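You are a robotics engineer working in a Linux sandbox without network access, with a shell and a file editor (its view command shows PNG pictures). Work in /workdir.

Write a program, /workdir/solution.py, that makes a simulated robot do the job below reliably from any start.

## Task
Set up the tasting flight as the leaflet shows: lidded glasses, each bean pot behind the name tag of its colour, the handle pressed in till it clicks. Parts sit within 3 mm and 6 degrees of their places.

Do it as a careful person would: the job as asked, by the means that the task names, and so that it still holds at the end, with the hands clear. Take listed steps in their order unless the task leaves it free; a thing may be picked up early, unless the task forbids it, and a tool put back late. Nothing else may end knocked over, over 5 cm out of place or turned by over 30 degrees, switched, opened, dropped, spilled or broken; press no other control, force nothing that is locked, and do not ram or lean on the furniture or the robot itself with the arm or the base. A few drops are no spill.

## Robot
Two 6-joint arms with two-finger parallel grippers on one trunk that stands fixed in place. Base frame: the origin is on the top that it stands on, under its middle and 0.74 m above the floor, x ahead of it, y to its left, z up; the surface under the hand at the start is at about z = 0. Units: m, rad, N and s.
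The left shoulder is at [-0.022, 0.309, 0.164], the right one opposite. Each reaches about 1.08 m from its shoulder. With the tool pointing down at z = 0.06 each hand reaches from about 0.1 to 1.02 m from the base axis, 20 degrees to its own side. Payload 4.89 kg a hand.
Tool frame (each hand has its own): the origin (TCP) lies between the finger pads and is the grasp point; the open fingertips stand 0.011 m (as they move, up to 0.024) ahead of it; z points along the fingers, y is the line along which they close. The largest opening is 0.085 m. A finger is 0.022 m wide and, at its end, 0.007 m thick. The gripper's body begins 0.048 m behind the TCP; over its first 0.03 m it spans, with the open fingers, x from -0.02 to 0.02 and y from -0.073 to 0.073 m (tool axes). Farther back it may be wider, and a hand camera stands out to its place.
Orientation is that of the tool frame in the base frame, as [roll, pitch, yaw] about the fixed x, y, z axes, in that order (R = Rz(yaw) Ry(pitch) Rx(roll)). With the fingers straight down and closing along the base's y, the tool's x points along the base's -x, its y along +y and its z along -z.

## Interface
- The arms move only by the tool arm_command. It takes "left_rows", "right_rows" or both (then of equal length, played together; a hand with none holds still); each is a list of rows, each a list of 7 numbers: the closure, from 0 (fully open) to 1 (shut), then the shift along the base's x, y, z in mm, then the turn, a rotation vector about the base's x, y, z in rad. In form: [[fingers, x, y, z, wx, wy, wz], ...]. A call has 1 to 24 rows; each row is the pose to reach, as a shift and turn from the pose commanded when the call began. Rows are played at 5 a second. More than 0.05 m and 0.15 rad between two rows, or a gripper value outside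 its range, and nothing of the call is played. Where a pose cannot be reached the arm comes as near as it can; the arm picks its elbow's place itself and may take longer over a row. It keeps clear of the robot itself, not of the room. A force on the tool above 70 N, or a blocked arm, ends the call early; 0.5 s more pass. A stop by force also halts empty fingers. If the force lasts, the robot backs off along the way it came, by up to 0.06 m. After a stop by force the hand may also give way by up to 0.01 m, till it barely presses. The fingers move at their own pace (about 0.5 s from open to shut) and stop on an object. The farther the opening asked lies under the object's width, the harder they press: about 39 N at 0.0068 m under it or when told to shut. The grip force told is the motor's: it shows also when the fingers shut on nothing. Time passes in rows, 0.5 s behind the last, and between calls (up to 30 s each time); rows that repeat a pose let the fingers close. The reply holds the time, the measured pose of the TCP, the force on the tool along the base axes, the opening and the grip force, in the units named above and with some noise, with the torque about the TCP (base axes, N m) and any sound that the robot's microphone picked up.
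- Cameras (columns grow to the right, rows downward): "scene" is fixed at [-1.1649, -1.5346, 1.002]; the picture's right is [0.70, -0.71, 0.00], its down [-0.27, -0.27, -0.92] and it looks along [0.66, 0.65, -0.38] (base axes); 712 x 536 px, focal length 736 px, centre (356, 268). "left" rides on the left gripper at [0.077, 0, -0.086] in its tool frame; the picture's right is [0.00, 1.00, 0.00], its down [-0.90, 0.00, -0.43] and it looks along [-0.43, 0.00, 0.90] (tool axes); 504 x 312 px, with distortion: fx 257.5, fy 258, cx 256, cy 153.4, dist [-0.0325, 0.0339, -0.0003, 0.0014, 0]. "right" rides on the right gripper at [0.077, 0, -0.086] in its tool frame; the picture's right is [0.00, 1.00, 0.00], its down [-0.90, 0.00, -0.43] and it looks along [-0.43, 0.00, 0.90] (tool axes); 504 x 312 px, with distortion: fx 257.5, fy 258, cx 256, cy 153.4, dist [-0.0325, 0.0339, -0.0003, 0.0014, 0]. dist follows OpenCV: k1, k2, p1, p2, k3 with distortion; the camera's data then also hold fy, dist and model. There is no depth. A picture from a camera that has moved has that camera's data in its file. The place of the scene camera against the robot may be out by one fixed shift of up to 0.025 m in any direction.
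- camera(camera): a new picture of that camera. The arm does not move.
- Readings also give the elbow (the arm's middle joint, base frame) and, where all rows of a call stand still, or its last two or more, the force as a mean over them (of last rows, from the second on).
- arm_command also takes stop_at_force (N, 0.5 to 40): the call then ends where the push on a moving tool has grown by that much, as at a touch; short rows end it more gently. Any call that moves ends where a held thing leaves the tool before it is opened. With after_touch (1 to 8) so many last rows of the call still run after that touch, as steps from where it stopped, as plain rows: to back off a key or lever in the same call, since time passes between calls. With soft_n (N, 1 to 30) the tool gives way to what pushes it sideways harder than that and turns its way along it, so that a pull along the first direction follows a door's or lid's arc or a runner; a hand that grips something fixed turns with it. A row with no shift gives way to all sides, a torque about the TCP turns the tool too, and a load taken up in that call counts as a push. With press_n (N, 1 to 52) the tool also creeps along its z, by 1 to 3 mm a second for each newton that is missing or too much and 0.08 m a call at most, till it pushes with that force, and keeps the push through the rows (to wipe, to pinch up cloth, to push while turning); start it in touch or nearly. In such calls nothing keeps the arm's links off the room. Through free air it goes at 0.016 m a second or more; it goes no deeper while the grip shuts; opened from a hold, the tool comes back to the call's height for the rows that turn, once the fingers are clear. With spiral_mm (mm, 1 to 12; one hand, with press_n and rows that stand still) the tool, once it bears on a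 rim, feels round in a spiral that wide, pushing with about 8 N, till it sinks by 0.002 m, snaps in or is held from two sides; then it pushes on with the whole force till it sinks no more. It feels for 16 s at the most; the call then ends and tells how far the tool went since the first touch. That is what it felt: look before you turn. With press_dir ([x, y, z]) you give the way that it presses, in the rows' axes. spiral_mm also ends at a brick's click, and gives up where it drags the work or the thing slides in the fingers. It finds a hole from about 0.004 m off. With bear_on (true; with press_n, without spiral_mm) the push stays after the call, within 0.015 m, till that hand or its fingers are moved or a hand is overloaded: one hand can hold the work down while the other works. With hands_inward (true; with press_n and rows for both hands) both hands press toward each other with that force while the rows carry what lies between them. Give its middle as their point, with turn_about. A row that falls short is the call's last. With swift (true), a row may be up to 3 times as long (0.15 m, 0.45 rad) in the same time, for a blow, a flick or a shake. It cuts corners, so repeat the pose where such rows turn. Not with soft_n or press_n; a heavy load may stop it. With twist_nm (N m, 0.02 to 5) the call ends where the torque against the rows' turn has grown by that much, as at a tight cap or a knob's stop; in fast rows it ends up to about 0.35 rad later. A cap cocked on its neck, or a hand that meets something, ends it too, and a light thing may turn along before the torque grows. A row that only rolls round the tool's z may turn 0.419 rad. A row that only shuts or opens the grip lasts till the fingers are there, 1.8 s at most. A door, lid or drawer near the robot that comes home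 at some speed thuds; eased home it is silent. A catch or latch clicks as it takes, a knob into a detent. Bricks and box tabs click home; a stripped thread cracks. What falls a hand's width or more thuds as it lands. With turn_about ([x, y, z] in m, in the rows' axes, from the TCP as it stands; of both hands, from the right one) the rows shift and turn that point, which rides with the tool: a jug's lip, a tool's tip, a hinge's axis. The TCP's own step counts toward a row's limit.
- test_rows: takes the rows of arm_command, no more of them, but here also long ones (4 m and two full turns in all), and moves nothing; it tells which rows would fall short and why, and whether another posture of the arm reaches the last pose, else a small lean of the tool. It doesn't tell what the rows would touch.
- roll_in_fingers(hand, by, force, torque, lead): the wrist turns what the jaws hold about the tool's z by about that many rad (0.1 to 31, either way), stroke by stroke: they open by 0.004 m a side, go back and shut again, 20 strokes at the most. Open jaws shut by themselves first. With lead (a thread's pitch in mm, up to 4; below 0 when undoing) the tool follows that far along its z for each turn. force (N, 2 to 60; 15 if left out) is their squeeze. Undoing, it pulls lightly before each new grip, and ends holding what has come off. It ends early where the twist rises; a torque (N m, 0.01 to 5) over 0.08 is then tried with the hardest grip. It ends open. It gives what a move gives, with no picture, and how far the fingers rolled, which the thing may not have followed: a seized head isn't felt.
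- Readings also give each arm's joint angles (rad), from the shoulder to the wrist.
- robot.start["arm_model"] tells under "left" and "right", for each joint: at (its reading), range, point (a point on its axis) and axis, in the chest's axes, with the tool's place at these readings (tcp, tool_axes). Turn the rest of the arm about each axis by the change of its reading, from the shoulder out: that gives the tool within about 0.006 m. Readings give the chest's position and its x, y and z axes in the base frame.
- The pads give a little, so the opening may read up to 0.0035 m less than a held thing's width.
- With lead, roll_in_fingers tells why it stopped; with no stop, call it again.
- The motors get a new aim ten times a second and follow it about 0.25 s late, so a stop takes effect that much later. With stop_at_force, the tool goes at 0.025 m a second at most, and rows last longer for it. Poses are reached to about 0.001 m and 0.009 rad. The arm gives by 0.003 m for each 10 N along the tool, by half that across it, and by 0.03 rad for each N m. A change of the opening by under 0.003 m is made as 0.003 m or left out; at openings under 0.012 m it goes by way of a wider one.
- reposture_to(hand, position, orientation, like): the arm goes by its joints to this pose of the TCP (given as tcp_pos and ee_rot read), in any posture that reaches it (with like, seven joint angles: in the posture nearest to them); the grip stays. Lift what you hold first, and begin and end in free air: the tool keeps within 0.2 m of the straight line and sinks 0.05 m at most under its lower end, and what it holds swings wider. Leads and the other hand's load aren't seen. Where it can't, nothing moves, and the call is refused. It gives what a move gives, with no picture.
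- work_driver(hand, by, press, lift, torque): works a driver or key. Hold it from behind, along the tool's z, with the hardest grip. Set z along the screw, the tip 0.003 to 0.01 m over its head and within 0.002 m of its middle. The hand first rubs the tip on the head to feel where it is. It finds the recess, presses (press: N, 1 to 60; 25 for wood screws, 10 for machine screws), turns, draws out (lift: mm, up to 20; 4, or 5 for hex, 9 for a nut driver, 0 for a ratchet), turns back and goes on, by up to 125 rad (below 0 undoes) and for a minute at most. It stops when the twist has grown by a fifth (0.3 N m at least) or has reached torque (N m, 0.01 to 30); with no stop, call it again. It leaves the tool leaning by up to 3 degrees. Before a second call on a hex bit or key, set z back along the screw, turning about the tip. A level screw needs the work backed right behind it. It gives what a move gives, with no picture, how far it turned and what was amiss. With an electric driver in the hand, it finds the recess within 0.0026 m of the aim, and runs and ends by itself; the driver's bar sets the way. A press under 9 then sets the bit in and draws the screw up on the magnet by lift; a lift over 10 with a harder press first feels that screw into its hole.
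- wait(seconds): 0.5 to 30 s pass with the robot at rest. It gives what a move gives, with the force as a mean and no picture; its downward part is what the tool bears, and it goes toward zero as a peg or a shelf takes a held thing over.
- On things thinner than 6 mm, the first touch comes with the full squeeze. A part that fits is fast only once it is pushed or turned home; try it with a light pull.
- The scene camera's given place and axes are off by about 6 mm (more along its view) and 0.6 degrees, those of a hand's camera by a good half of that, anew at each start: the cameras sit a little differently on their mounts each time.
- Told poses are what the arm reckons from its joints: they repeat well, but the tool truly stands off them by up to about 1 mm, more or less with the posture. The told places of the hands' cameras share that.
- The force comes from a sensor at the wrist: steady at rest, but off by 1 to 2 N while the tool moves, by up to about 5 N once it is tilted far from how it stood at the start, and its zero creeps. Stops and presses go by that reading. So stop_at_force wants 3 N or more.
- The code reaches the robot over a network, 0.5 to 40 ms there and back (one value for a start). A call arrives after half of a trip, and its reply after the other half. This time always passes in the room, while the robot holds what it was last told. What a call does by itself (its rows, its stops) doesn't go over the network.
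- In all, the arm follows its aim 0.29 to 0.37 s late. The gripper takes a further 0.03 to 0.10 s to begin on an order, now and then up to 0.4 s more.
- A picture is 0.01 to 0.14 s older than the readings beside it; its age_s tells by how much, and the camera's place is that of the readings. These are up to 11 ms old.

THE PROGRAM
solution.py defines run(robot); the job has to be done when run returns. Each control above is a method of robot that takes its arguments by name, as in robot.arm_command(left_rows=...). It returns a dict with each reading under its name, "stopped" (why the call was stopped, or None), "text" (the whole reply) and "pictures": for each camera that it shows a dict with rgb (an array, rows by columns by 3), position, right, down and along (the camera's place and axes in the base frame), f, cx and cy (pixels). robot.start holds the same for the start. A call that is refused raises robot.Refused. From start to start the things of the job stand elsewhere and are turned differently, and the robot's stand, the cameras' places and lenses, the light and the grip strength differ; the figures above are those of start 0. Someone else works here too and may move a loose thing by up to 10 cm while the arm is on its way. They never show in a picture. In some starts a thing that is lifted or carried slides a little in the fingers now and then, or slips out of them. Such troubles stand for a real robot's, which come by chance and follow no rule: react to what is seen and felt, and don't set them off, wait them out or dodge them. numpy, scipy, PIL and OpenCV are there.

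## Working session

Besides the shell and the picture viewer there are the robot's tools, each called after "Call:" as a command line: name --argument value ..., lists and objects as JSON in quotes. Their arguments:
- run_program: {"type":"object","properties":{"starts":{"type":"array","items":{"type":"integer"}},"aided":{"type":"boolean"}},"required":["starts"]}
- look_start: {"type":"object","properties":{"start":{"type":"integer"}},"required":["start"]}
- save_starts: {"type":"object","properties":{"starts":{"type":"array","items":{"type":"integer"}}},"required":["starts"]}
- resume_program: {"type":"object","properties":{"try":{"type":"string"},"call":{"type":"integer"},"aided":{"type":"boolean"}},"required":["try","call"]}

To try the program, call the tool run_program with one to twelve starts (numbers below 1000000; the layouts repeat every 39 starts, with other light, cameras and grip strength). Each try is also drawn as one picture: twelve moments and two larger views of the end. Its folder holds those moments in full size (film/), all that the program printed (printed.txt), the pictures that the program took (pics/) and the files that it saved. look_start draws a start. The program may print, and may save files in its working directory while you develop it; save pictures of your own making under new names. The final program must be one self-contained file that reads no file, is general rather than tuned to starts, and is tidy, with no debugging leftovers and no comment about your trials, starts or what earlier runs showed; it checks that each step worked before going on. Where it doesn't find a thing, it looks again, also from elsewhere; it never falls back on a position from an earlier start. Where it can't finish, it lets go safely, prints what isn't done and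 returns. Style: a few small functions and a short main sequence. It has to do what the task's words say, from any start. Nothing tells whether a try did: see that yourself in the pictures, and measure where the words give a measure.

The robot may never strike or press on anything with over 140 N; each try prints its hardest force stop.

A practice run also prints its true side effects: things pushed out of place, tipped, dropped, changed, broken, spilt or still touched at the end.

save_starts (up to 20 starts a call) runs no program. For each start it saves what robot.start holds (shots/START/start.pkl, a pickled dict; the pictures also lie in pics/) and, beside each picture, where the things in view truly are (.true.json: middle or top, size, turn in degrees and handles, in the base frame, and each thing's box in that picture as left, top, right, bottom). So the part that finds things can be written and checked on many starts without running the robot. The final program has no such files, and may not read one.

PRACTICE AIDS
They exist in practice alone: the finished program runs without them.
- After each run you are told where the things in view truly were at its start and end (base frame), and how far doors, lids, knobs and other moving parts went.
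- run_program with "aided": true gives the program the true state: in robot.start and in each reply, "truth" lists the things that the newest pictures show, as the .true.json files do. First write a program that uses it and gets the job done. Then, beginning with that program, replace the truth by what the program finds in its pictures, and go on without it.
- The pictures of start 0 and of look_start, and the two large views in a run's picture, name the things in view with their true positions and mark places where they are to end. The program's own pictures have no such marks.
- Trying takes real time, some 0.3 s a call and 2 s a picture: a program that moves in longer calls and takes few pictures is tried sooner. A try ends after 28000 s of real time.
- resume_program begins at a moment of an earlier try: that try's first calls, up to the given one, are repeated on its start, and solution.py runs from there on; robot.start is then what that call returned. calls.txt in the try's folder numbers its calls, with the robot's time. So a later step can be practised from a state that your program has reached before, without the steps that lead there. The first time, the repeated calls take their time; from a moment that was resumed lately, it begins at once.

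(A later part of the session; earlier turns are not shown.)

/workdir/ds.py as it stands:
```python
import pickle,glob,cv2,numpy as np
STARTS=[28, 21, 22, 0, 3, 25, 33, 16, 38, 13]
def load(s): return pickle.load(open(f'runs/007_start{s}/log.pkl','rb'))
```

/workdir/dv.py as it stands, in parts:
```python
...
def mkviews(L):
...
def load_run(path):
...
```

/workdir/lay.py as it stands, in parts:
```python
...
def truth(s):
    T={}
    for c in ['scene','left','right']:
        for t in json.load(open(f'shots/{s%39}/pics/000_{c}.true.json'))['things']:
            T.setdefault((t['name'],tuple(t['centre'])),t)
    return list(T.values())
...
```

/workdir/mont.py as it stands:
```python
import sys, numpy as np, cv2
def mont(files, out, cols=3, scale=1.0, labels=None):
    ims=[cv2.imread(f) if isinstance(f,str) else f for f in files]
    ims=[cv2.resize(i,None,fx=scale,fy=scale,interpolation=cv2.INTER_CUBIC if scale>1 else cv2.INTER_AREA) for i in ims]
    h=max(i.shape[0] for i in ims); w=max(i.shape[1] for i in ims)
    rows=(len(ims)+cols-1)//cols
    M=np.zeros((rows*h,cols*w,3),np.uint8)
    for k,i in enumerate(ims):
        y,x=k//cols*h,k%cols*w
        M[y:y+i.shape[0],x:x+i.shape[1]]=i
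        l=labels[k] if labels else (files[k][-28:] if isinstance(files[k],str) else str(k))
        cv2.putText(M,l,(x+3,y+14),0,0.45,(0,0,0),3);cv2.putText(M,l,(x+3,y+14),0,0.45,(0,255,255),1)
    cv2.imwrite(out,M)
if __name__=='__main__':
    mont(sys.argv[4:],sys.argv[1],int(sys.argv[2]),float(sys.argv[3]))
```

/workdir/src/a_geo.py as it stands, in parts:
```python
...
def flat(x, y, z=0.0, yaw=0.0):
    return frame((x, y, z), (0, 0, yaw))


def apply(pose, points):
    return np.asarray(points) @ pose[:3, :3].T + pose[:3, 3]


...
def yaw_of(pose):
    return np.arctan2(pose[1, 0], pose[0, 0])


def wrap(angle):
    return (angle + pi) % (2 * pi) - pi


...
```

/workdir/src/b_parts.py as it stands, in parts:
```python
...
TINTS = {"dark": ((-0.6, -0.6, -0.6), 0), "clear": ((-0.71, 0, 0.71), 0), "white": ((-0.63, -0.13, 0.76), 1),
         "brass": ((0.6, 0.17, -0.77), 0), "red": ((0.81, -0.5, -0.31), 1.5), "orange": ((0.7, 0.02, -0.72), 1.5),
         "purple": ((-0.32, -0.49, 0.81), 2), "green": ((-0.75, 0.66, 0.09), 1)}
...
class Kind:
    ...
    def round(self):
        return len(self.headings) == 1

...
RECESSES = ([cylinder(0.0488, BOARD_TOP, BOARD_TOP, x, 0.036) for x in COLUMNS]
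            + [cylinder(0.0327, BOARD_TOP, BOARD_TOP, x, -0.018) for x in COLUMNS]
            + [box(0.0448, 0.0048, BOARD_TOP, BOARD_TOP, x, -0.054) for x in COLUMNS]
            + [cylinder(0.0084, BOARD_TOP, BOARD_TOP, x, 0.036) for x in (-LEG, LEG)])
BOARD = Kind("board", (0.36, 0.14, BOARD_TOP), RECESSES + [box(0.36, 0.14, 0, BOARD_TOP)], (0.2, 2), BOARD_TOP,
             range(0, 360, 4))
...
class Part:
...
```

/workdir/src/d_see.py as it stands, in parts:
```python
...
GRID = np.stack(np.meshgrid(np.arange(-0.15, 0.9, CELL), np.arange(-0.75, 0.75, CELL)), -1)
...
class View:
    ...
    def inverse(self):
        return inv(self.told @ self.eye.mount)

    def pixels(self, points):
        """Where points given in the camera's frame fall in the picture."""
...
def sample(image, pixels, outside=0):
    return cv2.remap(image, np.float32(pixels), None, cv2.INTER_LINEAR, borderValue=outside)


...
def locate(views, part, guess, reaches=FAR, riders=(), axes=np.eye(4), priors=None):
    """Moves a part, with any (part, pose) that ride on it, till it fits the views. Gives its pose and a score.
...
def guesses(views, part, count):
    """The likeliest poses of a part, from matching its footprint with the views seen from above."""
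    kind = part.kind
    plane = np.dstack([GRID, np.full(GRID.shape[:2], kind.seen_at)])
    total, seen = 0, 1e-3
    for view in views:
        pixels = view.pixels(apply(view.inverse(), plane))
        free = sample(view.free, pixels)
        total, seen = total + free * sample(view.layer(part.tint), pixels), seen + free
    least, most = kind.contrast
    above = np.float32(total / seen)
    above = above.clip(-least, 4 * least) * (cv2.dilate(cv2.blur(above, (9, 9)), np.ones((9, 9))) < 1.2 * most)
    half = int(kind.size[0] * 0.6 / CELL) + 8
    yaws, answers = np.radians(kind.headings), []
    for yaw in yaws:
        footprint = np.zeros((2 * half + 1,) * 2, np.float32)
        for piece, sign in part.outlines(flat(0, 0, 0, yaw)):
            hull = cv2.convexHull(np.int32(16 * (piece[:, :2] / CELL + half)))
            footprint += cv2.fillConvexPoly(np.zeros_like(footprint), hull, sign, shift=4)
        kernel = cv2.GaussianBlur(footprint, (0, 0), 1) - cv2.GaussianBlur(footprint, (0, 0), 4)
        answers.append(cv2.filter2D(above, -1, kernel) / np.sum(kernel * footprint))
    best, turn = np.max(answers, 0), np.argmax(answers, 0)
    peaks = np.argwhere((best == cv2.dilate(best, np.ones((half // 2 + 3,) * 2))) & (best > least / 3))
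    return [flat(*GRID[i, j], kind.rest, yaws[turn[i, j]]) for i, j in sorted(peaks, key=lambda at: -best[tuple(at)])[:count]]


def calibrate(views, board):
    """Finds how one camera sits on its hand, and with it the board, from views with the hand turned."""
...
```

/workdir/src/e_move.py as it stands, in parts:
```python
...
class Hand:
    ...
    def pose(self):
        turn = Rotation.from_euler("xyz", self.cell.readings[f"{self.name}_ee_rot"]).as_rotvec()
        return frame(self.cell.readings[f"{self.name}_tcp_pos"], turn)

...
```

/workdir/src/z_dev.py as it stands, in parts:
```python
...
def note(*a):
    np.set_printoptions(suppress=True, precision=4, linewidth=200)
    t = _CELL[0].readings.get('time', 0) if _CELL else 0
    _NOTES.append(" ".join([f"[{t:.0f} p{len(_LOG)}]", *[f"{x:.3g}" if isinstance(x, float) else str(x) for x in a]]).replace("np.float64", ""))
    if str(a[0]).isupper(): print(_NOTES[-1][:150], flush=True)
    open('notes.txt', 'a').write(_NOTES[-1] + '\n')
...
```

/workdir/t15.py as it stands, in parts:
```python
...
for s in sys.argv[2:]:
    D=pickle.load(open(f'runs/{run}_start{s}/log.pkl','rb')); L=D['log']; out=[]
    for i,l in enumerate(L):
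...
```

View /workdir/v/a.png

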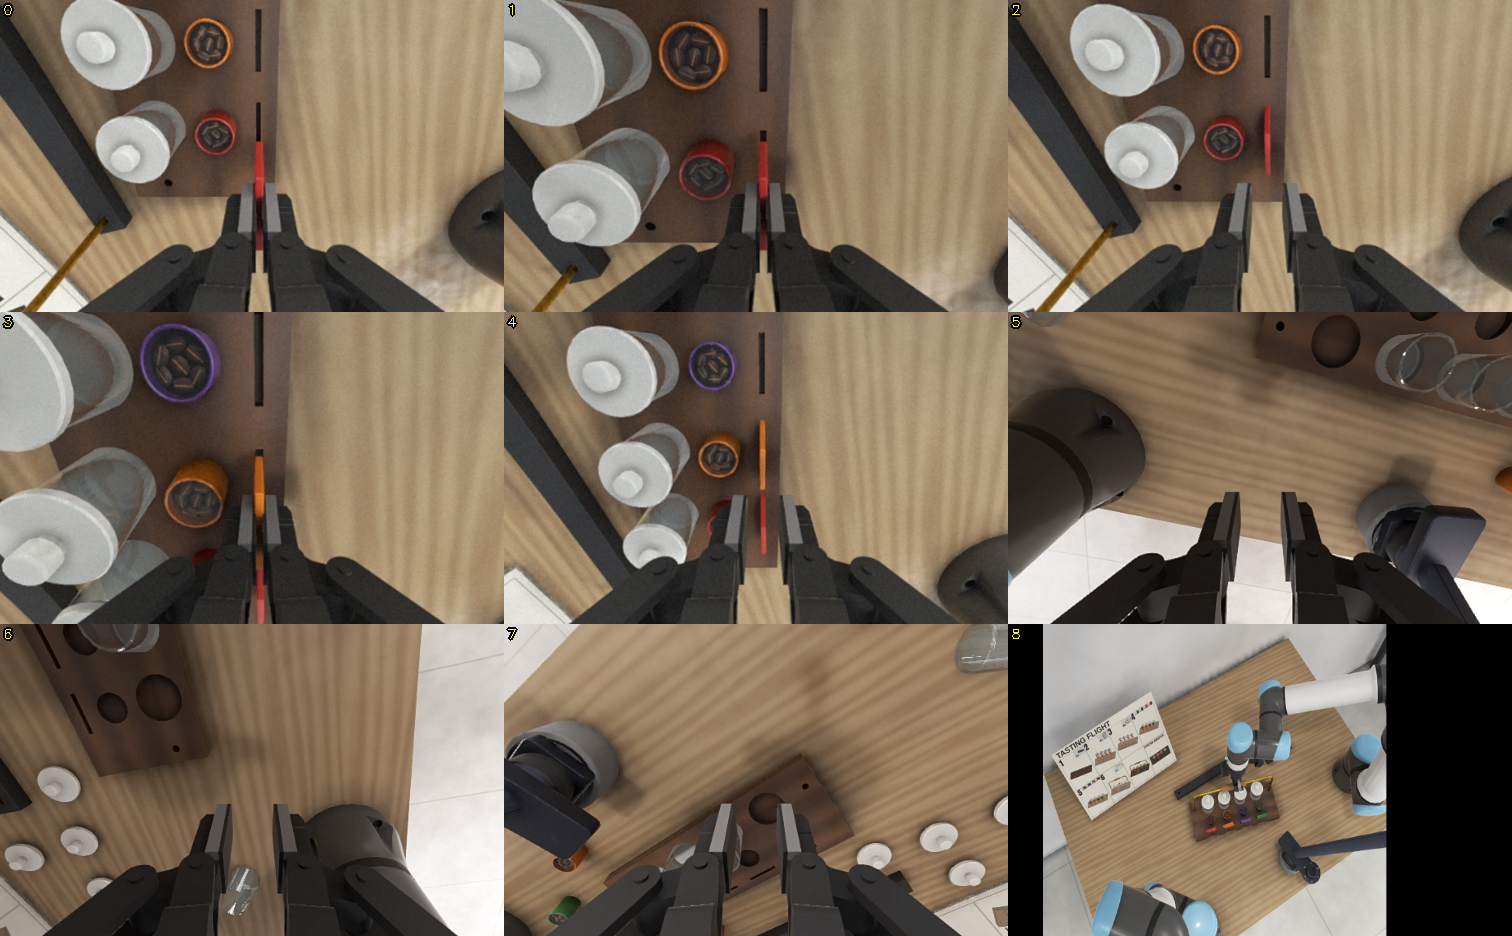

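```bash
cd /workdir && cat > t16.py <<'E'
from dv import *
for s,sl in ((5,slice(0,7)),(9,slice(0,7)),(12,slice(7,14))):
    V=load_run(f'runs/010_start{s}')[sl]; e=V[0].eye; e.mount=np.eye(4)
    for v in V: v.eye=e
    b=Part(BOARD,'dark'); t=truth(s)[0]; print(s,t['centre'],t['yaw'])
    for g in guesses(V[:4],b,4):
        for flip in (0,pi):
            p,sc=locate(V[:4],b,g@flat(0,0,0,flip)); e.mount=np.eye(4); b.pose=p; c=calibrate(V,b); e.mount=np.eye(4)
            print('  ',g[:2,3],round(np.degrees(yaw_of(g))),'->',p[:2,3],round(np.degrees(yaw_of(p))),round(sc,2),'cal',round(c,2),b.pose[:2,3])
E
python3 t16.py; grep "confirm green pot\|confirm glass" runs/010_start10/notes.txt | cut -c1-130;  grep -h -B1 SLID runs/010_start{2,6,8,10}/notes.txt | grep load | sed 's/np.float64//g'
```

```text
5 [0.289, 0.153, 0.011] -92.0
   [0.515  0.1375] 100 -> [0.518  0.1381] 100 0.21 cal 0.25 [0.5187 0.1432]
   [0.515  0.1375] 100 -> [0.5141 0.1372] -80 0.2 cal 0.22 [0.5149 0.1445]
   [0.345  0.2225] 8 -> [0.3462 0.2219] 9 0.22 cal 0.19 [0.3444 0.2159]
   [0.345  0.2225] 8 -> [0.3509 0.2241] -169 0.21 cal 0.22 [0.3488 0.2278]
   [ 0.8175 -0.095 ] 44 -> [ 0.8258 -0.0959] 45 0.17 cal 0.09 [ 0.8461 -0.0912]
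   [ 0.8175 -0.095 ] 44 -> [ 0.8267 -0.0918] -136 0.18 cal 0.05 [ 0.8372 -0.0898]
   [0.3125 0.1025] -88 -> [0.3125 0.1025] -88 0.23 cal 0.26 [0.313  0.1001]
   [0.3125 0.1025] -88 -> [0.3109 0.0946] 92 0.23 cal 0.29 [0.3123 0.0917]
9 [0.21, 0.083, 0.011] 68.0
   [0.2075 0.085 ] 68 -> [0.2071 0.0867] 69 0.82 cal 0.86 [0.21   0.0832]
   [0.2075 0.085 ] 68 -> [0.2098 0.0861] -111 0.36 cal 0.38 [0.2101 0.0833]
   [ 0.515 -0.02 ] 80 -> [ 0.5141 -0.0219] 80 0.18 cal 0.15 [ 0.522  -0.0212]
   [ 0.515 -0.02 ] 80 -> [ 0.5129 -0.0211] -100 0.18 cal 0.19 [ 0.5202 -0.0187]
   [0.435  0.0475] -96 -> [0.4382 0.0553] -95 0.2 cal 0.25 [0.4484 0.0588]
   [0.435  0.0475] -96 -> [0.4366 0.0554] 86 0.11 cal 0.21 [0.4414 0.0553]
   [ 0.42 -0.08] -96 -> [ 0.4211 -0.0813] -98 0.26 cal 0.29 [ 0.4289 -0.0828]
   [ 0.42 -0.08] -96 -> [ 0.4189 -0.0802] 83 0.23 cal 0.29 [ 0.4231 -0.0788]
12 [0.271, -0.045, 0.011] -79.0
   [0.355 0.01 ] -80 -> [0.3542 0.0121] -80 0.28 cal 0.26 [0.3493 0.0088]
   [0.355 0.01 ] -80 -> [0.3538 0.012 ] 100 0.25 cal 0.25 [0.3513 0.0074]
   [ 0.27   -0.0425] -80 -> [ 0.2715 -0.0421] -79 0.56 cal 0.8 [ 0.2705 -0.0443]
   [ 0.27   -0.0425] -80 -> [ 0.2771 -0.0401] 100 0.31 cal 0.3 [ 0.2758 -0.0425]
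   [ 0.39  -0.135] -72 -> [ 0.3898 -0.1396] -70 0.26 cal 0.23 [ 0.3872 -0.1443]
   [ 0.39  -0.135] -72 -> [ 0.3895 -0.1372] 110 0.24 cal 0.22 [ 0.3859 -0.1421]
   [0.2575 0.0275] -80 -> [0.2596 0.0246] -80 0.42 cal 0.58 [0.2575 0.0244]
   [0.2575 0.0275] -80 -> [0.2639 0.0296] 103 0.25 cal 0.26 [0.2645 0.0252]
[98 p15] confirm glass 0.891 [ 0.5398 -0.6032] 0 [0.2136 0.2337 0.1258 2.8785 0.145 ]
[102 p16] confirm glass 0.706 [0.552  0.0101] 0 [0.2132 0.2326 0.047  2.8775 0.152 ]
[142 p20] confirm glass 0 [0. 0.] 0 [ 0.1367  0.3019  0.125  -1.3092 -0.15  ]
[146 p21] confirm glass 0.291 [-1.5388  0.0983] 0 [ 0.0835  0.272   0.1256 -1.5691 -0.154 ]
[149 p22] confirm glass 0.939 [ 0.1443 -0.0041] 0 [ 0.076   0.2677  0.1247 -1.5671 -0.152 ]
[153 p23] confirm glass 0.912 [-0.1707  0.3086] 0 [ 0.0766  0.2669  0.0474 -1.5779 -0.152 ]
[185 p27] confirm glass 0.855 [-0.5623  0.1268] 0 [ 0.1245  0.1936  0.1227 -1.827   0.002 ]
[189 p28] confirm glass 0.827 [0.3643 0.586 ] 0 [ 0.1248  0.1938  0.0458 -1.838  -0.003 ]
[228 p32] confirm glass 0.931 [0.9579 0.062 ] 0 [0.3155 0.2837 0.1236 3.136  0.002 ]
[232 p33] confirm glass 0.799 [0.3153 0.0145] 0 [ 0.3158  0.2837  0.0458 -3.138   0.004 ]
[495 p72] confirm green pot 0.708 [ 0.5561 -1.6991] 0 [ 0.1595 -0.2487  0.1184  1.832   0.003 ]
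[500 p73] confirm green pot 0.54 [0.3892 0.2169] 0 [ 0.1601 -0.2506  0.0413  1.834  -0.003 ]
[520 p77] confirm green pot 0.748 [ 0.4378 -0.119 ] 0 [ 0.1594 -0.2496  0.1188  1.829   0.    ]
[524 p78] confirm green pot 0.543 [0.391 0.174] 0 [ 0.1595 -0.2496  0.0411  1.831  -0.001 ]
[544 p82] confirm green pot 0.702 [ 0.2725 -0.282 ] 0 [ 0.1593 -0.2497  0.1191  1.832   0.007 ]
[548 p83] confirm green pot 0.504 [ 0.3171 -0.1419] 0 [ 0.1602 -0.2496  0.0406  1.834  -0.002 ]
[568 p87] confirm green pot 0.715 [ 0.3108 -0.2754] 0 [ 0.1591 -0.2497  0.1193  1.829  -0.004 ]
[572 p88] confirm green pot 0.577 [0.6314 0.2567] 0 [ 0.159  -0.2499  0.0405  1.831   0.    ]
[427 p71] load ((0.61), [0.7, -0.4, 0.0], (0.0)) ((0.8), [-3.0, 0.2, 5.0], (0.001)) ((0.78), [1.1, -0.7, 2.9], (0.107))
[441 p68] load ((0.62), [-0.8, -0.3, -0.0], (0.0)) ((0.65), [-2.0, -0.2, 1.7], (0.0)) ((0.79), [-1.5, 0.0, 5.1], (0.105))
[398 p71] load ((0.59), [0.8, 0.1, 0.2], (0.0)) ((0.62), [0.4, 0.5, 1.0], (0.0)) ((0.73), [0.2, 0.5, 2.3], (0.056))
[444 p81] load ((0.57), [0.0, -0.4, 0.0], (0.0)) ((0.7), [-4.2, 1.9, 4.8], (0.0)) ((0.7), [-0.3, -0.3, 1.3], (0.053))
[400 p60] load ((0.66), [0.4, 0.3, 0.0], (0.001)) ((0.66), [0.4, 0.3, 0.1], (0.001)) ((0.78), [0.4, 0.3, 3.3], (0.056))
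[477 p70] load ((0.61), [-1.1, -0.2, -0.3], (0.001)) ((0.69), [2.6, -1.2, -4.5], (0.0)) ((0.77), [-0.9, -0.1, 2.0], (0.059))
[586 p90] load ((0.58), [-0.9, 0.4, -0.0], (0.0)) ((0.59), [3.8, 0.2, -7.3], (0.0)) ((0.77), [-1.0, -0.2, 4.6], (0.078))
```

```bash
cd /workdir && cat > t17.py <<'E'
from dv import *
ims=[]
for s,sl in ((5,slice(0,4)),(12,slice(7,11)),(7,slice(0,4))):
    V=load_run(f'runs/010_start{s}')[sl]; e=V[0].eye; e.mount=np.eye(4)
    for v in V: v.eye=e
    plane=np.dstack([GRID,np.full(GRID.shape[:2],.022)]); tot,seen=0,1e-3
    for v in V:
        px=v.pixels(apply(v.inverse(),plane)); f=sample(v.free,px); tot=tot+f[...,None]*sample(v.rgb,px); seen=seen+f
    rgb=tot/seen[...,None]; ch=rgb/e.wood-1
    d=ch@TINTS['dark'][0]; b=ch@TINTS['brass'][0]; ok=seen>.5
    g=lambda x:cv2.cvtColor(np.uint8((x*ok).clip(0,1)*255),cv2.COLOR_GRAY2BGR)
    ims+=[x[100:500,40:340] for x in (np.uint8(rgb[...,::-1].clip(0,255)),g(d/1.4),g(b*3+.5))]
mont(ims,'v/a.png',5)
E
python3 t17.py
```

```text
(no output)
```

View /workdir/v/a.png

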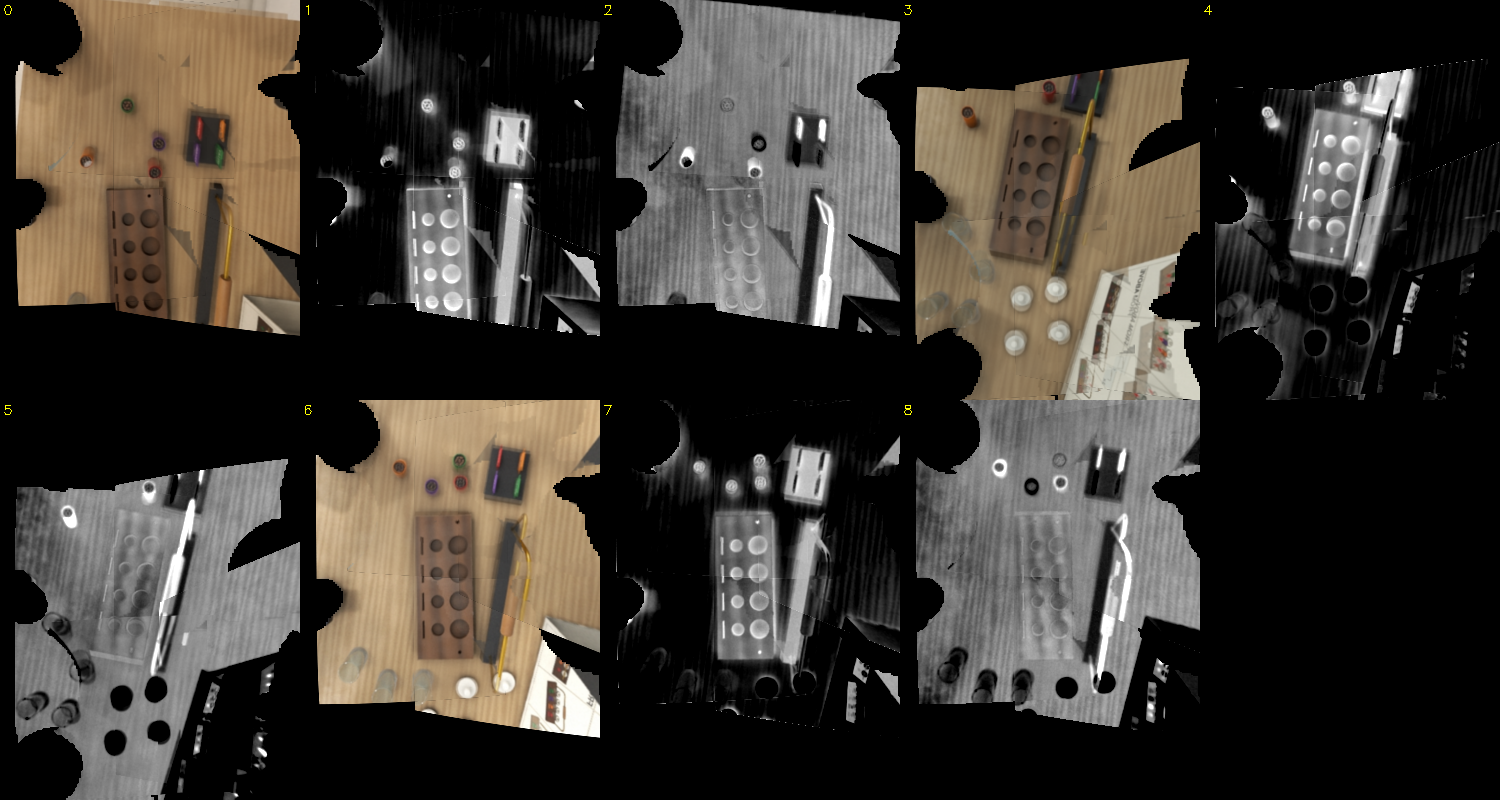

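```bash
cd /workdir && cat > t18.py <<'E'
from dv import *
import os
def sets():
    for run,ss in (('008',(0,13,16,28)),('010',(2,4,5,6,7,8,9,10,11,12))):
        for s in ss:
            D=pickle.load(open(f'runs/{run}_start{s}/log.pkl','rb')); L=D['log'][:14]
            for k in (0,7):
                if len(L)>k: yield s,L[k:k+7]
src=open('src/d_see.py').read(); res={}
for s,L in sets():
    for l in L: l['tag']=''
    V,eyes=mkviews(L[:4]); t=truth(s)[0]; T=flat(*t['centre'][:2],0,np.radians(t['yaw']))
    for name,clip,kind in (('rec8',8,replace(BOARD,pieces=RECESSES)),('all8',8,BOARD)):
        exec(src.replace('4 * least)',f'{clip} * least)').replace('half // 2 + 3','min(half // 2 + 3, 21)'))
        G=guesses(V,Part(kind,'dark'),6); ok=[norm((g-T)[:2,3])<.012 and abs(wrap(yaw_of(g)-yaw_of(T)))<.1 for g in G]
        sc=[locate(V,Part(kind,'dark'),g)[1] for g in G]; b=np.argmax(sc)
        res.setdefault(name,[]).append(f"{s}:{ok.index(True) if any(ok) else '-'}{'' if ok[b] else '!'}({sc[b]:.2f},{sorted(sc)[-2]:.2f})")
for k,v in res.items(): print(k,' '.join(v))
E
python3 t18.py
```

```text
rec8 0:0(0.71,0.61) 0:0(0.64,0.54) 13:0(0.61,0.53) 13:0(0.63,0.58) 16:0(0.92,0.89) 16:0(0.72,0.63) 28:0(0.54,0.47) 28:0(0.84,0.66) 2:0(0.84,0.70) 2:0(0.73,0.63) 4:0(0.93,0.73) 4:0(0.90,0.75) 5:0(0.70,0.70) 6:0(0.84,0.71) 6:0(0.67,0.53) 7:0(0.73,0.60) 7:0(0.90,0.69) 8:0(0.85,0.66) 8:0(0.83,0.72) 9:0(0.96,0.74) 10:0(0.50,0.43) 10:0(0.91,0.72) 11:0(0.86,0.69) 11:0(0.94,0.77) 12:0(0.75,0.64) 12:0(0.64,0.53)
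all8 0:0(0.65,0.50) 0:0(0.58,0.43) 13:0(0.53,0.41) 13:0(0.54,0.51) 16:0(0.79,0.74) 16:0(0.60,0.51) 28:0(0.50,0.43) 28:0(0.74,0.58) 2:0(0.68,0.55) 2:0(0.68,0.52) 4:0(0.82,0.67) 4:0(0.79,0.62) 5:0(0.64,0.62) 6:0(0.73,0.58) 6:0(0.61,0.46) 7:0(0.64,0.48) 7:0(0.77,0.59) 8:0(0.75,0.56) 8:0(0.75,0.61) 9:0(0.81,0.68) 10:0(0.49,0.40) 10:0(0.79,0.58) 11:0(0.77,0.57) 11:0(0.80,0.64) 12:0(0.64,0.52) 12:0(0.56,0.45)
```

```bash
cd /workdir && ls -la . src runs | head -120 && wc -l src/* && cat build.sh && cat src/a_geo.py src/b_parts.py src/c_body.py
```

```text
.:
total 288
drwxr-xr-x  9 agent agent  4096 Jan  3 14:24 .
drwxr-xr-x 22 root  root   4096 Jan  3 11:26 ..
-rw-r--r--  1 agent agent 47882 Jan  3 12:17 A.pkl
-rwxr-xr-x  1 agent agent   141 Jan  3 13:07 build.sh
-rw-r--r--  1 agent agent  3088 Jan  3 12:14 devlib.py
-rw-r--r--  1 agent agent   154 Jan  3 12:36 ds.py
-rw-r--r--  1 agent agent  3139 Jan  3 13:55 dv.py
-rw-r--r--  1 agent agent  3010 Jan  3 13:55 fake.py
-rw-r--r--  1 agent agent   813 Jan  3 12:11 geo.py
-rw-r--r--  1 agent agent  1827 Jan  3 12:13 lay.py
-rw-r--r--  1 agent agent   776 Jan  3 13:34 mkplans.py
-rw-r--r--  1 agent agent   832 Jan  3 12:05 mont.py
drwxr-xr-x  3 agent agent  4096 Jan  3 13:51 old
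drwxr-xr-x  2 agent agent  4096 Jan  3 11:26 pics
-rw-r--r--  1 agent agent 39328 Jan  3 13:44 plans.npy
-rw-r--r--  1 agent agent  2087 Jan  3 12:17 reach.py
drwxr-xr-x 31 agent agent  4096 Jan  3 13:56 runs
drwxr-xr-x 42 agent agent  4096 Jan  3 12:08 shots
-rw-r--r--  1 agent agent 45419 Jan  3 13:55 solution.py
drwxr-xr-x  2 agent agent  4096 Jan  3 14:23 src
drwxr-xr-x  3 agent agent  4096 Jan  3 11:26 start0
-rw-r--r--  1 agent agent   743 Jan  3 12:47 t1.py
-rw-r--r--  1 agent agent   761 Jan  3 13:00 t10.py
-rw-r--r--  1 agent agent   282 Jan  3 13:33 t11.py
-rw-r--r--  1 agent agent  1292 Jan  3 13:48 t12.py
-rw-r--r--  1 agent agent  1052 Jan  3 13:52 t13.py
-rw-r--r--  1 agent agent   310 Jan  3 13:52 t14.py
-rw-r--r--  1 agent agent  1207 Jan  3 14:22 t15.py
-rw-r--r--  1 agent agent   570 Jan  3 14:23 t16.py
-rw-r--r--  1 agent agent   692 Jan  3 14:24 t17.py
-rw-r--r--  1 agent agent  1047 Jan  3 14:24 t18.py
-rw-r--r--  1 agent agent  1134 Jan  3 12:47 t2.py
-rw-r--r--  1 agent agent   919 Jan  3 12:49 t3.py
-rw-r--r--  1 agent agent  1004 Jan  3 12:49 t4.py
-rw-r--r--  1 agent agent   629 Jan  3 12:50 t5.py
-rw-r--r--  1 agent agent  3162 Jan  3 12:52 t6.py
-rw-r--r--  1 agent agent   400 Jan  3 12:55 t7.py
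-rw-r--r--  1 agent agent  1283 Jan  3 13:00 t8.py
-rw-r--r--  1 agent agent  1613 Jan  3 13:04 t9.py
-rw-r--r--  1 agent agent   883 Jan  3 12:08 tab.py
drwxr-xr-x  2 agent agent  4096 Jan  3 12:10 v

runs:
total 124
drwxr-xr-x 31 agent agent 4096 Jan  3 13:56 .
drwxr-xr-x  9 agent agent 4096 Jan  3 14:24 ..
drwxr-xr-x  3 agent agent 4096 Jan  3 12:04 002_start1
drwxr-xr-x  4 agent agent 4096 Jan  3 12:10 004_start1
drwxr-xr-x  4 agent agent 4096 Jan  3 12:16 005_start0
drwxr-xr-x  4 agent agent 4096 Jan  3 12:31 006_start1
drwxr-xr-x  4 agent agent 4096 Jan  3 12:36 007_start0
drwxr-xr-x  4 agent agent 4096 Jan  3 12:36 007_start13
drwxr-xr-x  4 agent agent 4096 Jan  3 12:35 007_start16
drwxr-xr-x  4 agent agent 4096 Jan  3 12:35 007_start21
drwxr-xr-x  4 agent agent 4096 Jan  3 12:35 007_start22
drwxr-xr-x  4 agent agent 4096 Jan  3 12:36 007_start25
drwxr-xr-x  4 agent agent 4096 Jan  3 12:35 007_start28
drwxr-xr-x  4 agent agent 4096 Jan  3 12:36 007_start3
drwxr-xr-x  4 agent agent 4096 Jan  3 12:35 007_start33
drwxr-xr-x  4 agent agent 4096 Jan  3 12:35 007_start38
drwxr-xr-x  4 agent agent 4096 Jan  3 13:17 008_start0
drwxr-xr-x  4 agent agent 4096 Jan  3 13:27 008_start13
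drwxr-xr-x  4 agent agent 4096 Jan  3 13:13 008_start16
drwxr-xr-x  4 agent agent 4096 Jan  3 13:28 008_start28
drwxr-xr-x  4 agent agent 4096 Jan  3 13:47 009_start0
drwxr-xr-x  4 agent agent 4096 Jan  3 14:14 010_start10
drwxr-xr-x  4 agent agent 4096 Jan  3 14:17 010_start11
drwxr-xr-x  4 agent agent 4096 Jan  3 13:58 010_start12
drwxr-xr-x  4 agent agent 4096 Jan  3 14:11 010_start2
drwxr-xr-x  4 agent agent 4096 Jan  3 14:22 010_start4
drwxr-xr-x  4 agent agent 4096 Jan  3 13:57 010_start5
drwxr-xr-x  4 agent agent 4096 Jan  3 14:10 010_start6
drwxr-xr-x  4 agent agent 4096 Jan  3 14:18 010_start7
drwxr-xr-x  4 agent agent 4096 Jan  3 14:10 010_start8
drwxr-xr-x  4 agent agent 4096 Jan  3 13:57 010_start9

src:
total 72
drwxr-xr-x 2 agent agent  4096 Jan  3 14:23 .
drwxr-xr-x 9 agent agent  4096 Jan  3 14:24 ..
-rw-r--r-- 1 agent agent  1845 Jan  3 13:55 a_geo.py
-rw-r--r-- 1 agent agent  4491 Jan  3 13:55 b_parts.py
-rw-r--r-- 1 agent agent  4822 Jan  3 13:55 c_body.py
-rw-r--r-- 1 agent agent 10034 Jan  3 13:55 d_see.py
-rw-r--r-- 1 agent agent  8519 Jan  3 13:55 e_move.py
-rw-r--r-- 1 agent agent 13904 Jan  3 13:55 f_job.py
-rw-r--r-- 1 agent agent  1830 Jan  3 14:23 z_dev.py
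   61 src/a_geo.py
   83 src/b_parts.py
  101 src/c_body.py
  175 src/d_see.py
  180 src/e_move.py
  304 src/f_job.py
   31 src/z_dev.py
  935 total
#!/bin/bash
cd /workdir; cat src/[a-y]_*.py > solution.py; [ "$1" = final ] || cat src/z_dev.py >> solution.py; python3 -c "import solution"
"""Sets up the tasting flight: glasses, lids, bean pots, name tags and handle, in the leaflet's order."""
import itertools
from contextlib import suppress
from dataclasses import dataclass, replace
from functools import cached_property

import cv2
import numpy as np
from numpy import pi
from numpy.linalg import inv, norm
from scipy.spatial import ConvexHull
from scipy.spatial.transform import Rotation

# ---------------------------------------------------------------- geometry


def frame(position=(0, 0, 0), turn=(0, 0, 0)):
    """A 4x4 transform from a position and a rotation vector."""
    pose = np.eye(4)
    pose[:3, :3], pose[:3, 3] = Rotation.from_rotvec(turn).as_matrix(), position
    return pose


def flat(x, y, z=0.0, yaw=0.0):
    return frame((x, y, z), (0, 0, yaw))


def apply(pose, points):
    return np.asarray(points) @ pose[:3, :3].T + pose[:3, 3]


def raised(pose, height):
    return flat(0, 0, height) @ pose


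def turn_between(first, second):
    """The rotation vector, in the base's axes, that turns the first pose into the second."""
    return Rotation.from_matrix(second[:3, :3] @ first[:3, :3].T).as_rotvec()


def yaw_of(pose):
    return np.arctan2(pose[1, 0], pose[0, 0])


def wrap(angle):
    return (angle + pi) % (2 * pi) - pi


def cylinder(diameter, low, high, x=0.0, y=0.0):
    angles = np.linspace(0, 2 * pi, 48, endpoint=False)
    return np.array([(x + diameter / 2 * np.cos(a), y + diameter / 2 * np.sin(a), z)
                     for z in {low, high} for a in angles])


def box(length, width, low, high, x=0.0, y=0.0):
    return np.array(list(itertools.product((x - length / 2, x + length / 2),
                                           (y - width / 2, y + width / 2), {low, high})))


def rod(diameter, left, right, z):
    return cylinder(diameter, left, right)[:, ::-1] + (0, 0, z)


# ---------------------------------------------------------------- the kit (m; origins at the foot's middle)

COLOURS = ("red", "orange", "purple", "green")  # the leaflet's order, left to right from the board's front
COLUMNS = (-0.105, -0.035, 0.035, 0.105)
BOARD_TOP, LEG = 0.022, 0.163

# How a surface differs from the table's wood: RGB weights, and how strictly the hue has to agree.
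TINTS = {"dark": ((-0.6, -0.6, -0.6), 0), "clear": ((-0.71, 0, 0.71), 0), "white": ((-0.63, -0.13, 0.76), 1),
         "brass": ((0.6, 0.17, -0.77), 0), "red": ((0.81, -0.5, -0.31), 1.5), "orange": ((0.7, 0.02, -0.72), 1.5),
         "purple": ((-0.32, -0.49, 0.81), 2), "green": ((-0.75, 0.66, 0.09), 1)}


@dataclass(eq=False)
class Kind:
    name: str
    size: tuple  # length, width and height
    pieces: list  # convex point sets whose outlines show in a picture
    contrast: tuple  # least and most tint that it shows
    seen_at: float  # the height at which it is looked for from above
    headings: tuple = (0,)  # the yaws that it is looked for in, in degrees; one for a round thing
    hollows: tuple = ()  # pieces that lack the tint
    rest: float = 0  # the height of its foot where it waits
    holder: float = 0  # the height of the holder that it waits in
    grip: tuple = None  # its width between the fingers, their opening before, and the height of their tips
    seat: tuple = None  # y on the board, height of the foot when seated, and how deep it goes in

    @property
    def round(self):
        return len(self.headings) == 1

    @cached_property
    def solid(self):
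        """The corners of a convex body that holds the thing."""
        length, width, height = self.size
        if self.name == "leaflet":
            return self.pieces[0]
        return cylinder(length, 0, height)[::3] if self.round else box(length, width, 0, height)

    @cached_property
    def faces(self):
        return np.unique(ConvexHull(self.solid).equations.round(5), axis=0)


RECESSES = ([cylinder(0.0488, BOARD_TOP, BOARD_TOP, x, 0.036) for x in COLUMNS]
            + [cylinder(0.0327, BOARD_TOP, BOARD_TOP, x, -0.018) for x in COLUMNS]
            + [box(0.0448, 0.0048, BOARD_TOP, BOARD_TOP, x, -0.054) for x in COLUMNS]
            + [cylinder(0.0084, BOARD_TOP, BOARD_TOP, x, 0.036) for x in (-LEG, LEG)])
BOARD = Kind("board", (0.36, 0.14, BOARD_TOP), RECESSES + [box(0.36, 0.14, 0, BOARD_TOP)], (0.2, 2), BOARD_TOP,
             range(0, 360, 4))
LEAFLET = Kind("leaflet", (0.42, 0.193, 0.265), [np.vstack([box(0.42, 0.193, 0, 0), box(0.42, 0, 0.265, 0.265, 0, 0.038)])],
               (0.12, 2), 0, range(-140, -40, 3))
GLASS = Kind("glass", (0.048, 0.048, 0.06), [cylinder(0.0485, 0.001, 0.06)], (0.04, 0.25), 0.005,
             grip=(0.048, 0.072, 0.022), seat=(0.036, 0.012, 0.01))
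LID = Kind("lid", (0.051, 0.051, 0.027), [cylinder(0.051, 0.007, 0.011)], (0.15, 2), 0.01,
           grip=(0.016, 0.04, 0.0135), seat=(0.036, 0.065, 0.007))
POT = Kind("pot", (0.032, 0.032, 0.032), [cylinder(0.032, 0, 0.032)], (0.06, 2), 0.032,
           hollows=[cylinder(0.0265, 0.0315, 0.0315)], grip=(0.032, 0.052, 0.015), seat=(-0.018, 0.013, 0.009))
TAG = Kind("tag", (0.044, 0.004, 0.04), [box(0.044, 0.004, 0, 0.04)], (0.08, 2), 0.033, range(-180, 0, 10),
           rest=0.003, holder=0.014, grip=(0.004, 0.02, 0.021), seat=(-0.054, 0.01, 0.012))
HANDLE = Kind("handle", (0.335, 0.022, 0.162),
              [rod(0.022, -0.05, 0.05, 0.151), rod(0.008, -0.14, -0.05, 0.151), rod(0.008, 0.05, 0.14, 0.151),
               cylinder(0.008, 0, 0.13, -LEG), cylinder(0.008, 0, 0.13, LEG)], (0.08, 2), 0.155, range(-180, 0, 3),
              rest=0.004, holder=0.024, grip=(0.022, 0.05, 0.135), seat=(0.036, 0.004, 0.018))


@dataclass(eq=False)
class Part:
    kind: Kind
    tint: str
    pose: np.ndarray = None  # where it was last known to be
    lost: bool = True
    column: float = None  # x of its seat, once it sits on the board

    def __str__(self):
        return f"{self.tint} {self.kind.name}" if self.tint in COLOURS else self.kind.name

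    def outlines(self, pose):
        """The pieces at a pose, less what is sunk in a holder or the board, each with the sign of its tint."""
        level = BOARD_TOP if self.column is not None else self.kind.holder * (pose[2, 2] > 0.9)
        return [(np.maximum(apply(pose, piece), (-np.inf, -np.inf, level)), sign)
                for pieces, sign in ((self.kind.pieces, 1), (self.kind.hollows, -1)) for piece in pieces]


# ---------------------------------------------------------------- the robot's body
# A stance is [x, y, z, yaw, tilt] of the TCP: fingers down, tilted about the line along which they close.

SIDES = {"left": 1, "right": -1}
WRIST, OFFSET, SHOULDER_Z, UPPER_ARM, FOREARM = 0.2421, 0.134, 0.164, 0.425, 0.392


def tool_axes(stances):
    """The tool's x, y and z axes for each stance."""
    yaw, tilt = np.asarray(stances, float)[..., 3:4], np.asarray(stances, float)[..., 4:5]
    ahead = np.concatenate([np.cos(yaw), np.sin(yaw), 0 * yaw], -1)
    up = np.array([0, 0, 1.0])
    return np.cos(tilt) * ahead + np.sin(tilt) * up, np.cross(ahead, up), np.sin(tilt) * ahead - np.cos(tilt) * up


def tool_frame(stance):
    pose = frame(stance[:3])
    pose[:3, :3] = np.column_stack(tool_axes(stance))
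    return pose


def stance_of(pose):
    return np.array([*pose[:3, 3], np.arctan2(pose[0, 1], -pose[1, 1]), np.arctan2(pose[2, 0], -pose[2, 2])])


def base_of(side):
    return np.array([0.06, 0.42 * side, SHOULDER_Z])


def to_polar(side, stances):
    """Stances as the wrist's radius, the arm's heading, height, the hand's twist and tilt."""
    stances = np.asarray(stances, float)
    x, y, _ = (stances[..., :3] - WRIST * tool_axes(stances)[2] - base_of(side)).T
    radius = np.maximum(np.hypot(x, y), OFFSET)
    heading = np.arctan2(y, x) + side * np.arcsin(OFFSET / radius)
    return np.stack([radius, heading, stances[..., 2], wrap(stances[..., 3] - pi - heading), stances[..., 4]], -1)


def from_polar(side, polar):
    radius, heading, z, twist, tilt = np.asarray(polar, float).T
    bearing, yaw = heading - side * np.arcsin(OFFSET / radius), heading + twist + pi
    x = base_of(side)[0] + radius * np.cos(bearing) + WRIST * np.sin(tilt) * np.cos(yaw)
    y = base_of(side)[1] + radius * np.sin(bearing) + WRIST * np.sin(tilt) * np.sin(yaw)
    return np.stack([x, y, z, yaw, tilt], -1)


def fingertip(width):
    """How far the fingertips stand ahead of the TCP at an opening."""
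    return np.sqrt(0.057 ** 2 - (width / 2 - 0.006) ** 2) - 0.0325


def hand_balls(width):
    """Balls [x, y, z, radius] that fill the hand, in the tool frame; the last two are the camera."""
    half, tip = width / 2, fingertip(width)
    finger = [(x, half + 0.004, tip - back, 0.0055) for x in (-0.006, 0.006) for back in (0.0045, 0.013, 0.022)]
    finger += [(0, half + 0.007, tip - 0.032, 0.012), (0, half + 0.016, tip - 0.052, 0.019),
               (0, half / 2 + 0.036, -0.066, 0.021)]
    return np.array(finger + [(x, -y, z, r) for x, y, z, r in finger]
                    + [(0, 0, -back, 0.045) for back in (0.1, 0.14, 0.19, 0.24, 0.28)]
                    + [(0.052, 0, -0.11, 0.015), (0.082, 0, -0.098, 0.023)])


def arm_balls(side, stances):
    """Balls along the upper arm, and along the forearm and wrist, for each stance."""
    stances = np.atleast_2d(stances)
    heading, along = to_polar(side, stances)[:, 1:2], tool_axes(stances)[2]
    ahead = np.hstack([np.cos(heading), np.sin(heading), 0 * heading])
    inward = side * np.cross(ahead, [0, 0, 1])
    link = side * np.cross(inward, along)
    wrist = stances[:, :3] - WRIST * along
    knee = wrist - 0.1 * link / np.linalg.norm(link, axis=1, keepdims=True)
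    shoulder = base_of(side) + OFFSET * inward
    out, up = np.sum((knee - shoulder) * ahead, 1, keepdims=True), knee[:, 2:] - SHOULDER_Z
    span = np.hypot(out, up)
    lift = np.arctan2(up, out) + np.arccos(np.clip((UPPER_ARM ** 2 + span ** 2 - FOREARM ** 2) / (2 * UPPER_ARM * span), -1, 1))
    elbow = shoulder + UPPER_ARM * (np.cos(lift) * ahead + np.sin(lift) * [0, 0, 1])

    def chain(start, end, count, radius):
        centres = np.linspace(start, end, count, axis=1)
        return np.concatenate([centres, np.full((len(stances), count, 1), radius)], 2)

    upper = np.hstack([chain(shoulder, shoulder + 0.02 * inward, 2, 0.065), chain(shoulder, elbow, 9, 0.06)])
    fore = np.hstack([chain(elbow - 0.127 * inward, knee - 0.127 * inward, 7, 0.055),
                      chain(knee - 0.127 * inward, knee, 3, 0.05)])
    return upper, fore, span[:, 0]


def placed_balls(balls, stances):
    """Balls of the tool frame, carried to each stance."""
    stances = np.atleast_2d(stances)
    centres = stances[:, None, :3] + balls[:, :3] @ np.stack(tool_axes(stances), 1)
    return np.concatenate([centres, np.broadcast_to(balls[:, 3:], centres.shape[:2] + (1,))], 2)


BASES = np.array([(0.06, 0.42 * side, z, 0.087) for side in (1, -1) for z in (0.02, 0.07, 0.12, 0.17)])
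MAST = np.array([(0, 0, 0.02, 0.052), (0, 0, 0.07, 0.036)]
                + [(x, y, 0.117, 0.014) for x in np.arange(-0.1, 0.07, 0.02) for y in (-0.012, 0.012)]
                + [(-0.2 * t, 0, 0.125 + 0.7 * t, 0.021) for t in np.linspace(0, 1, 24)])
TRUNK = np.vstack([BASES, MAST])
```

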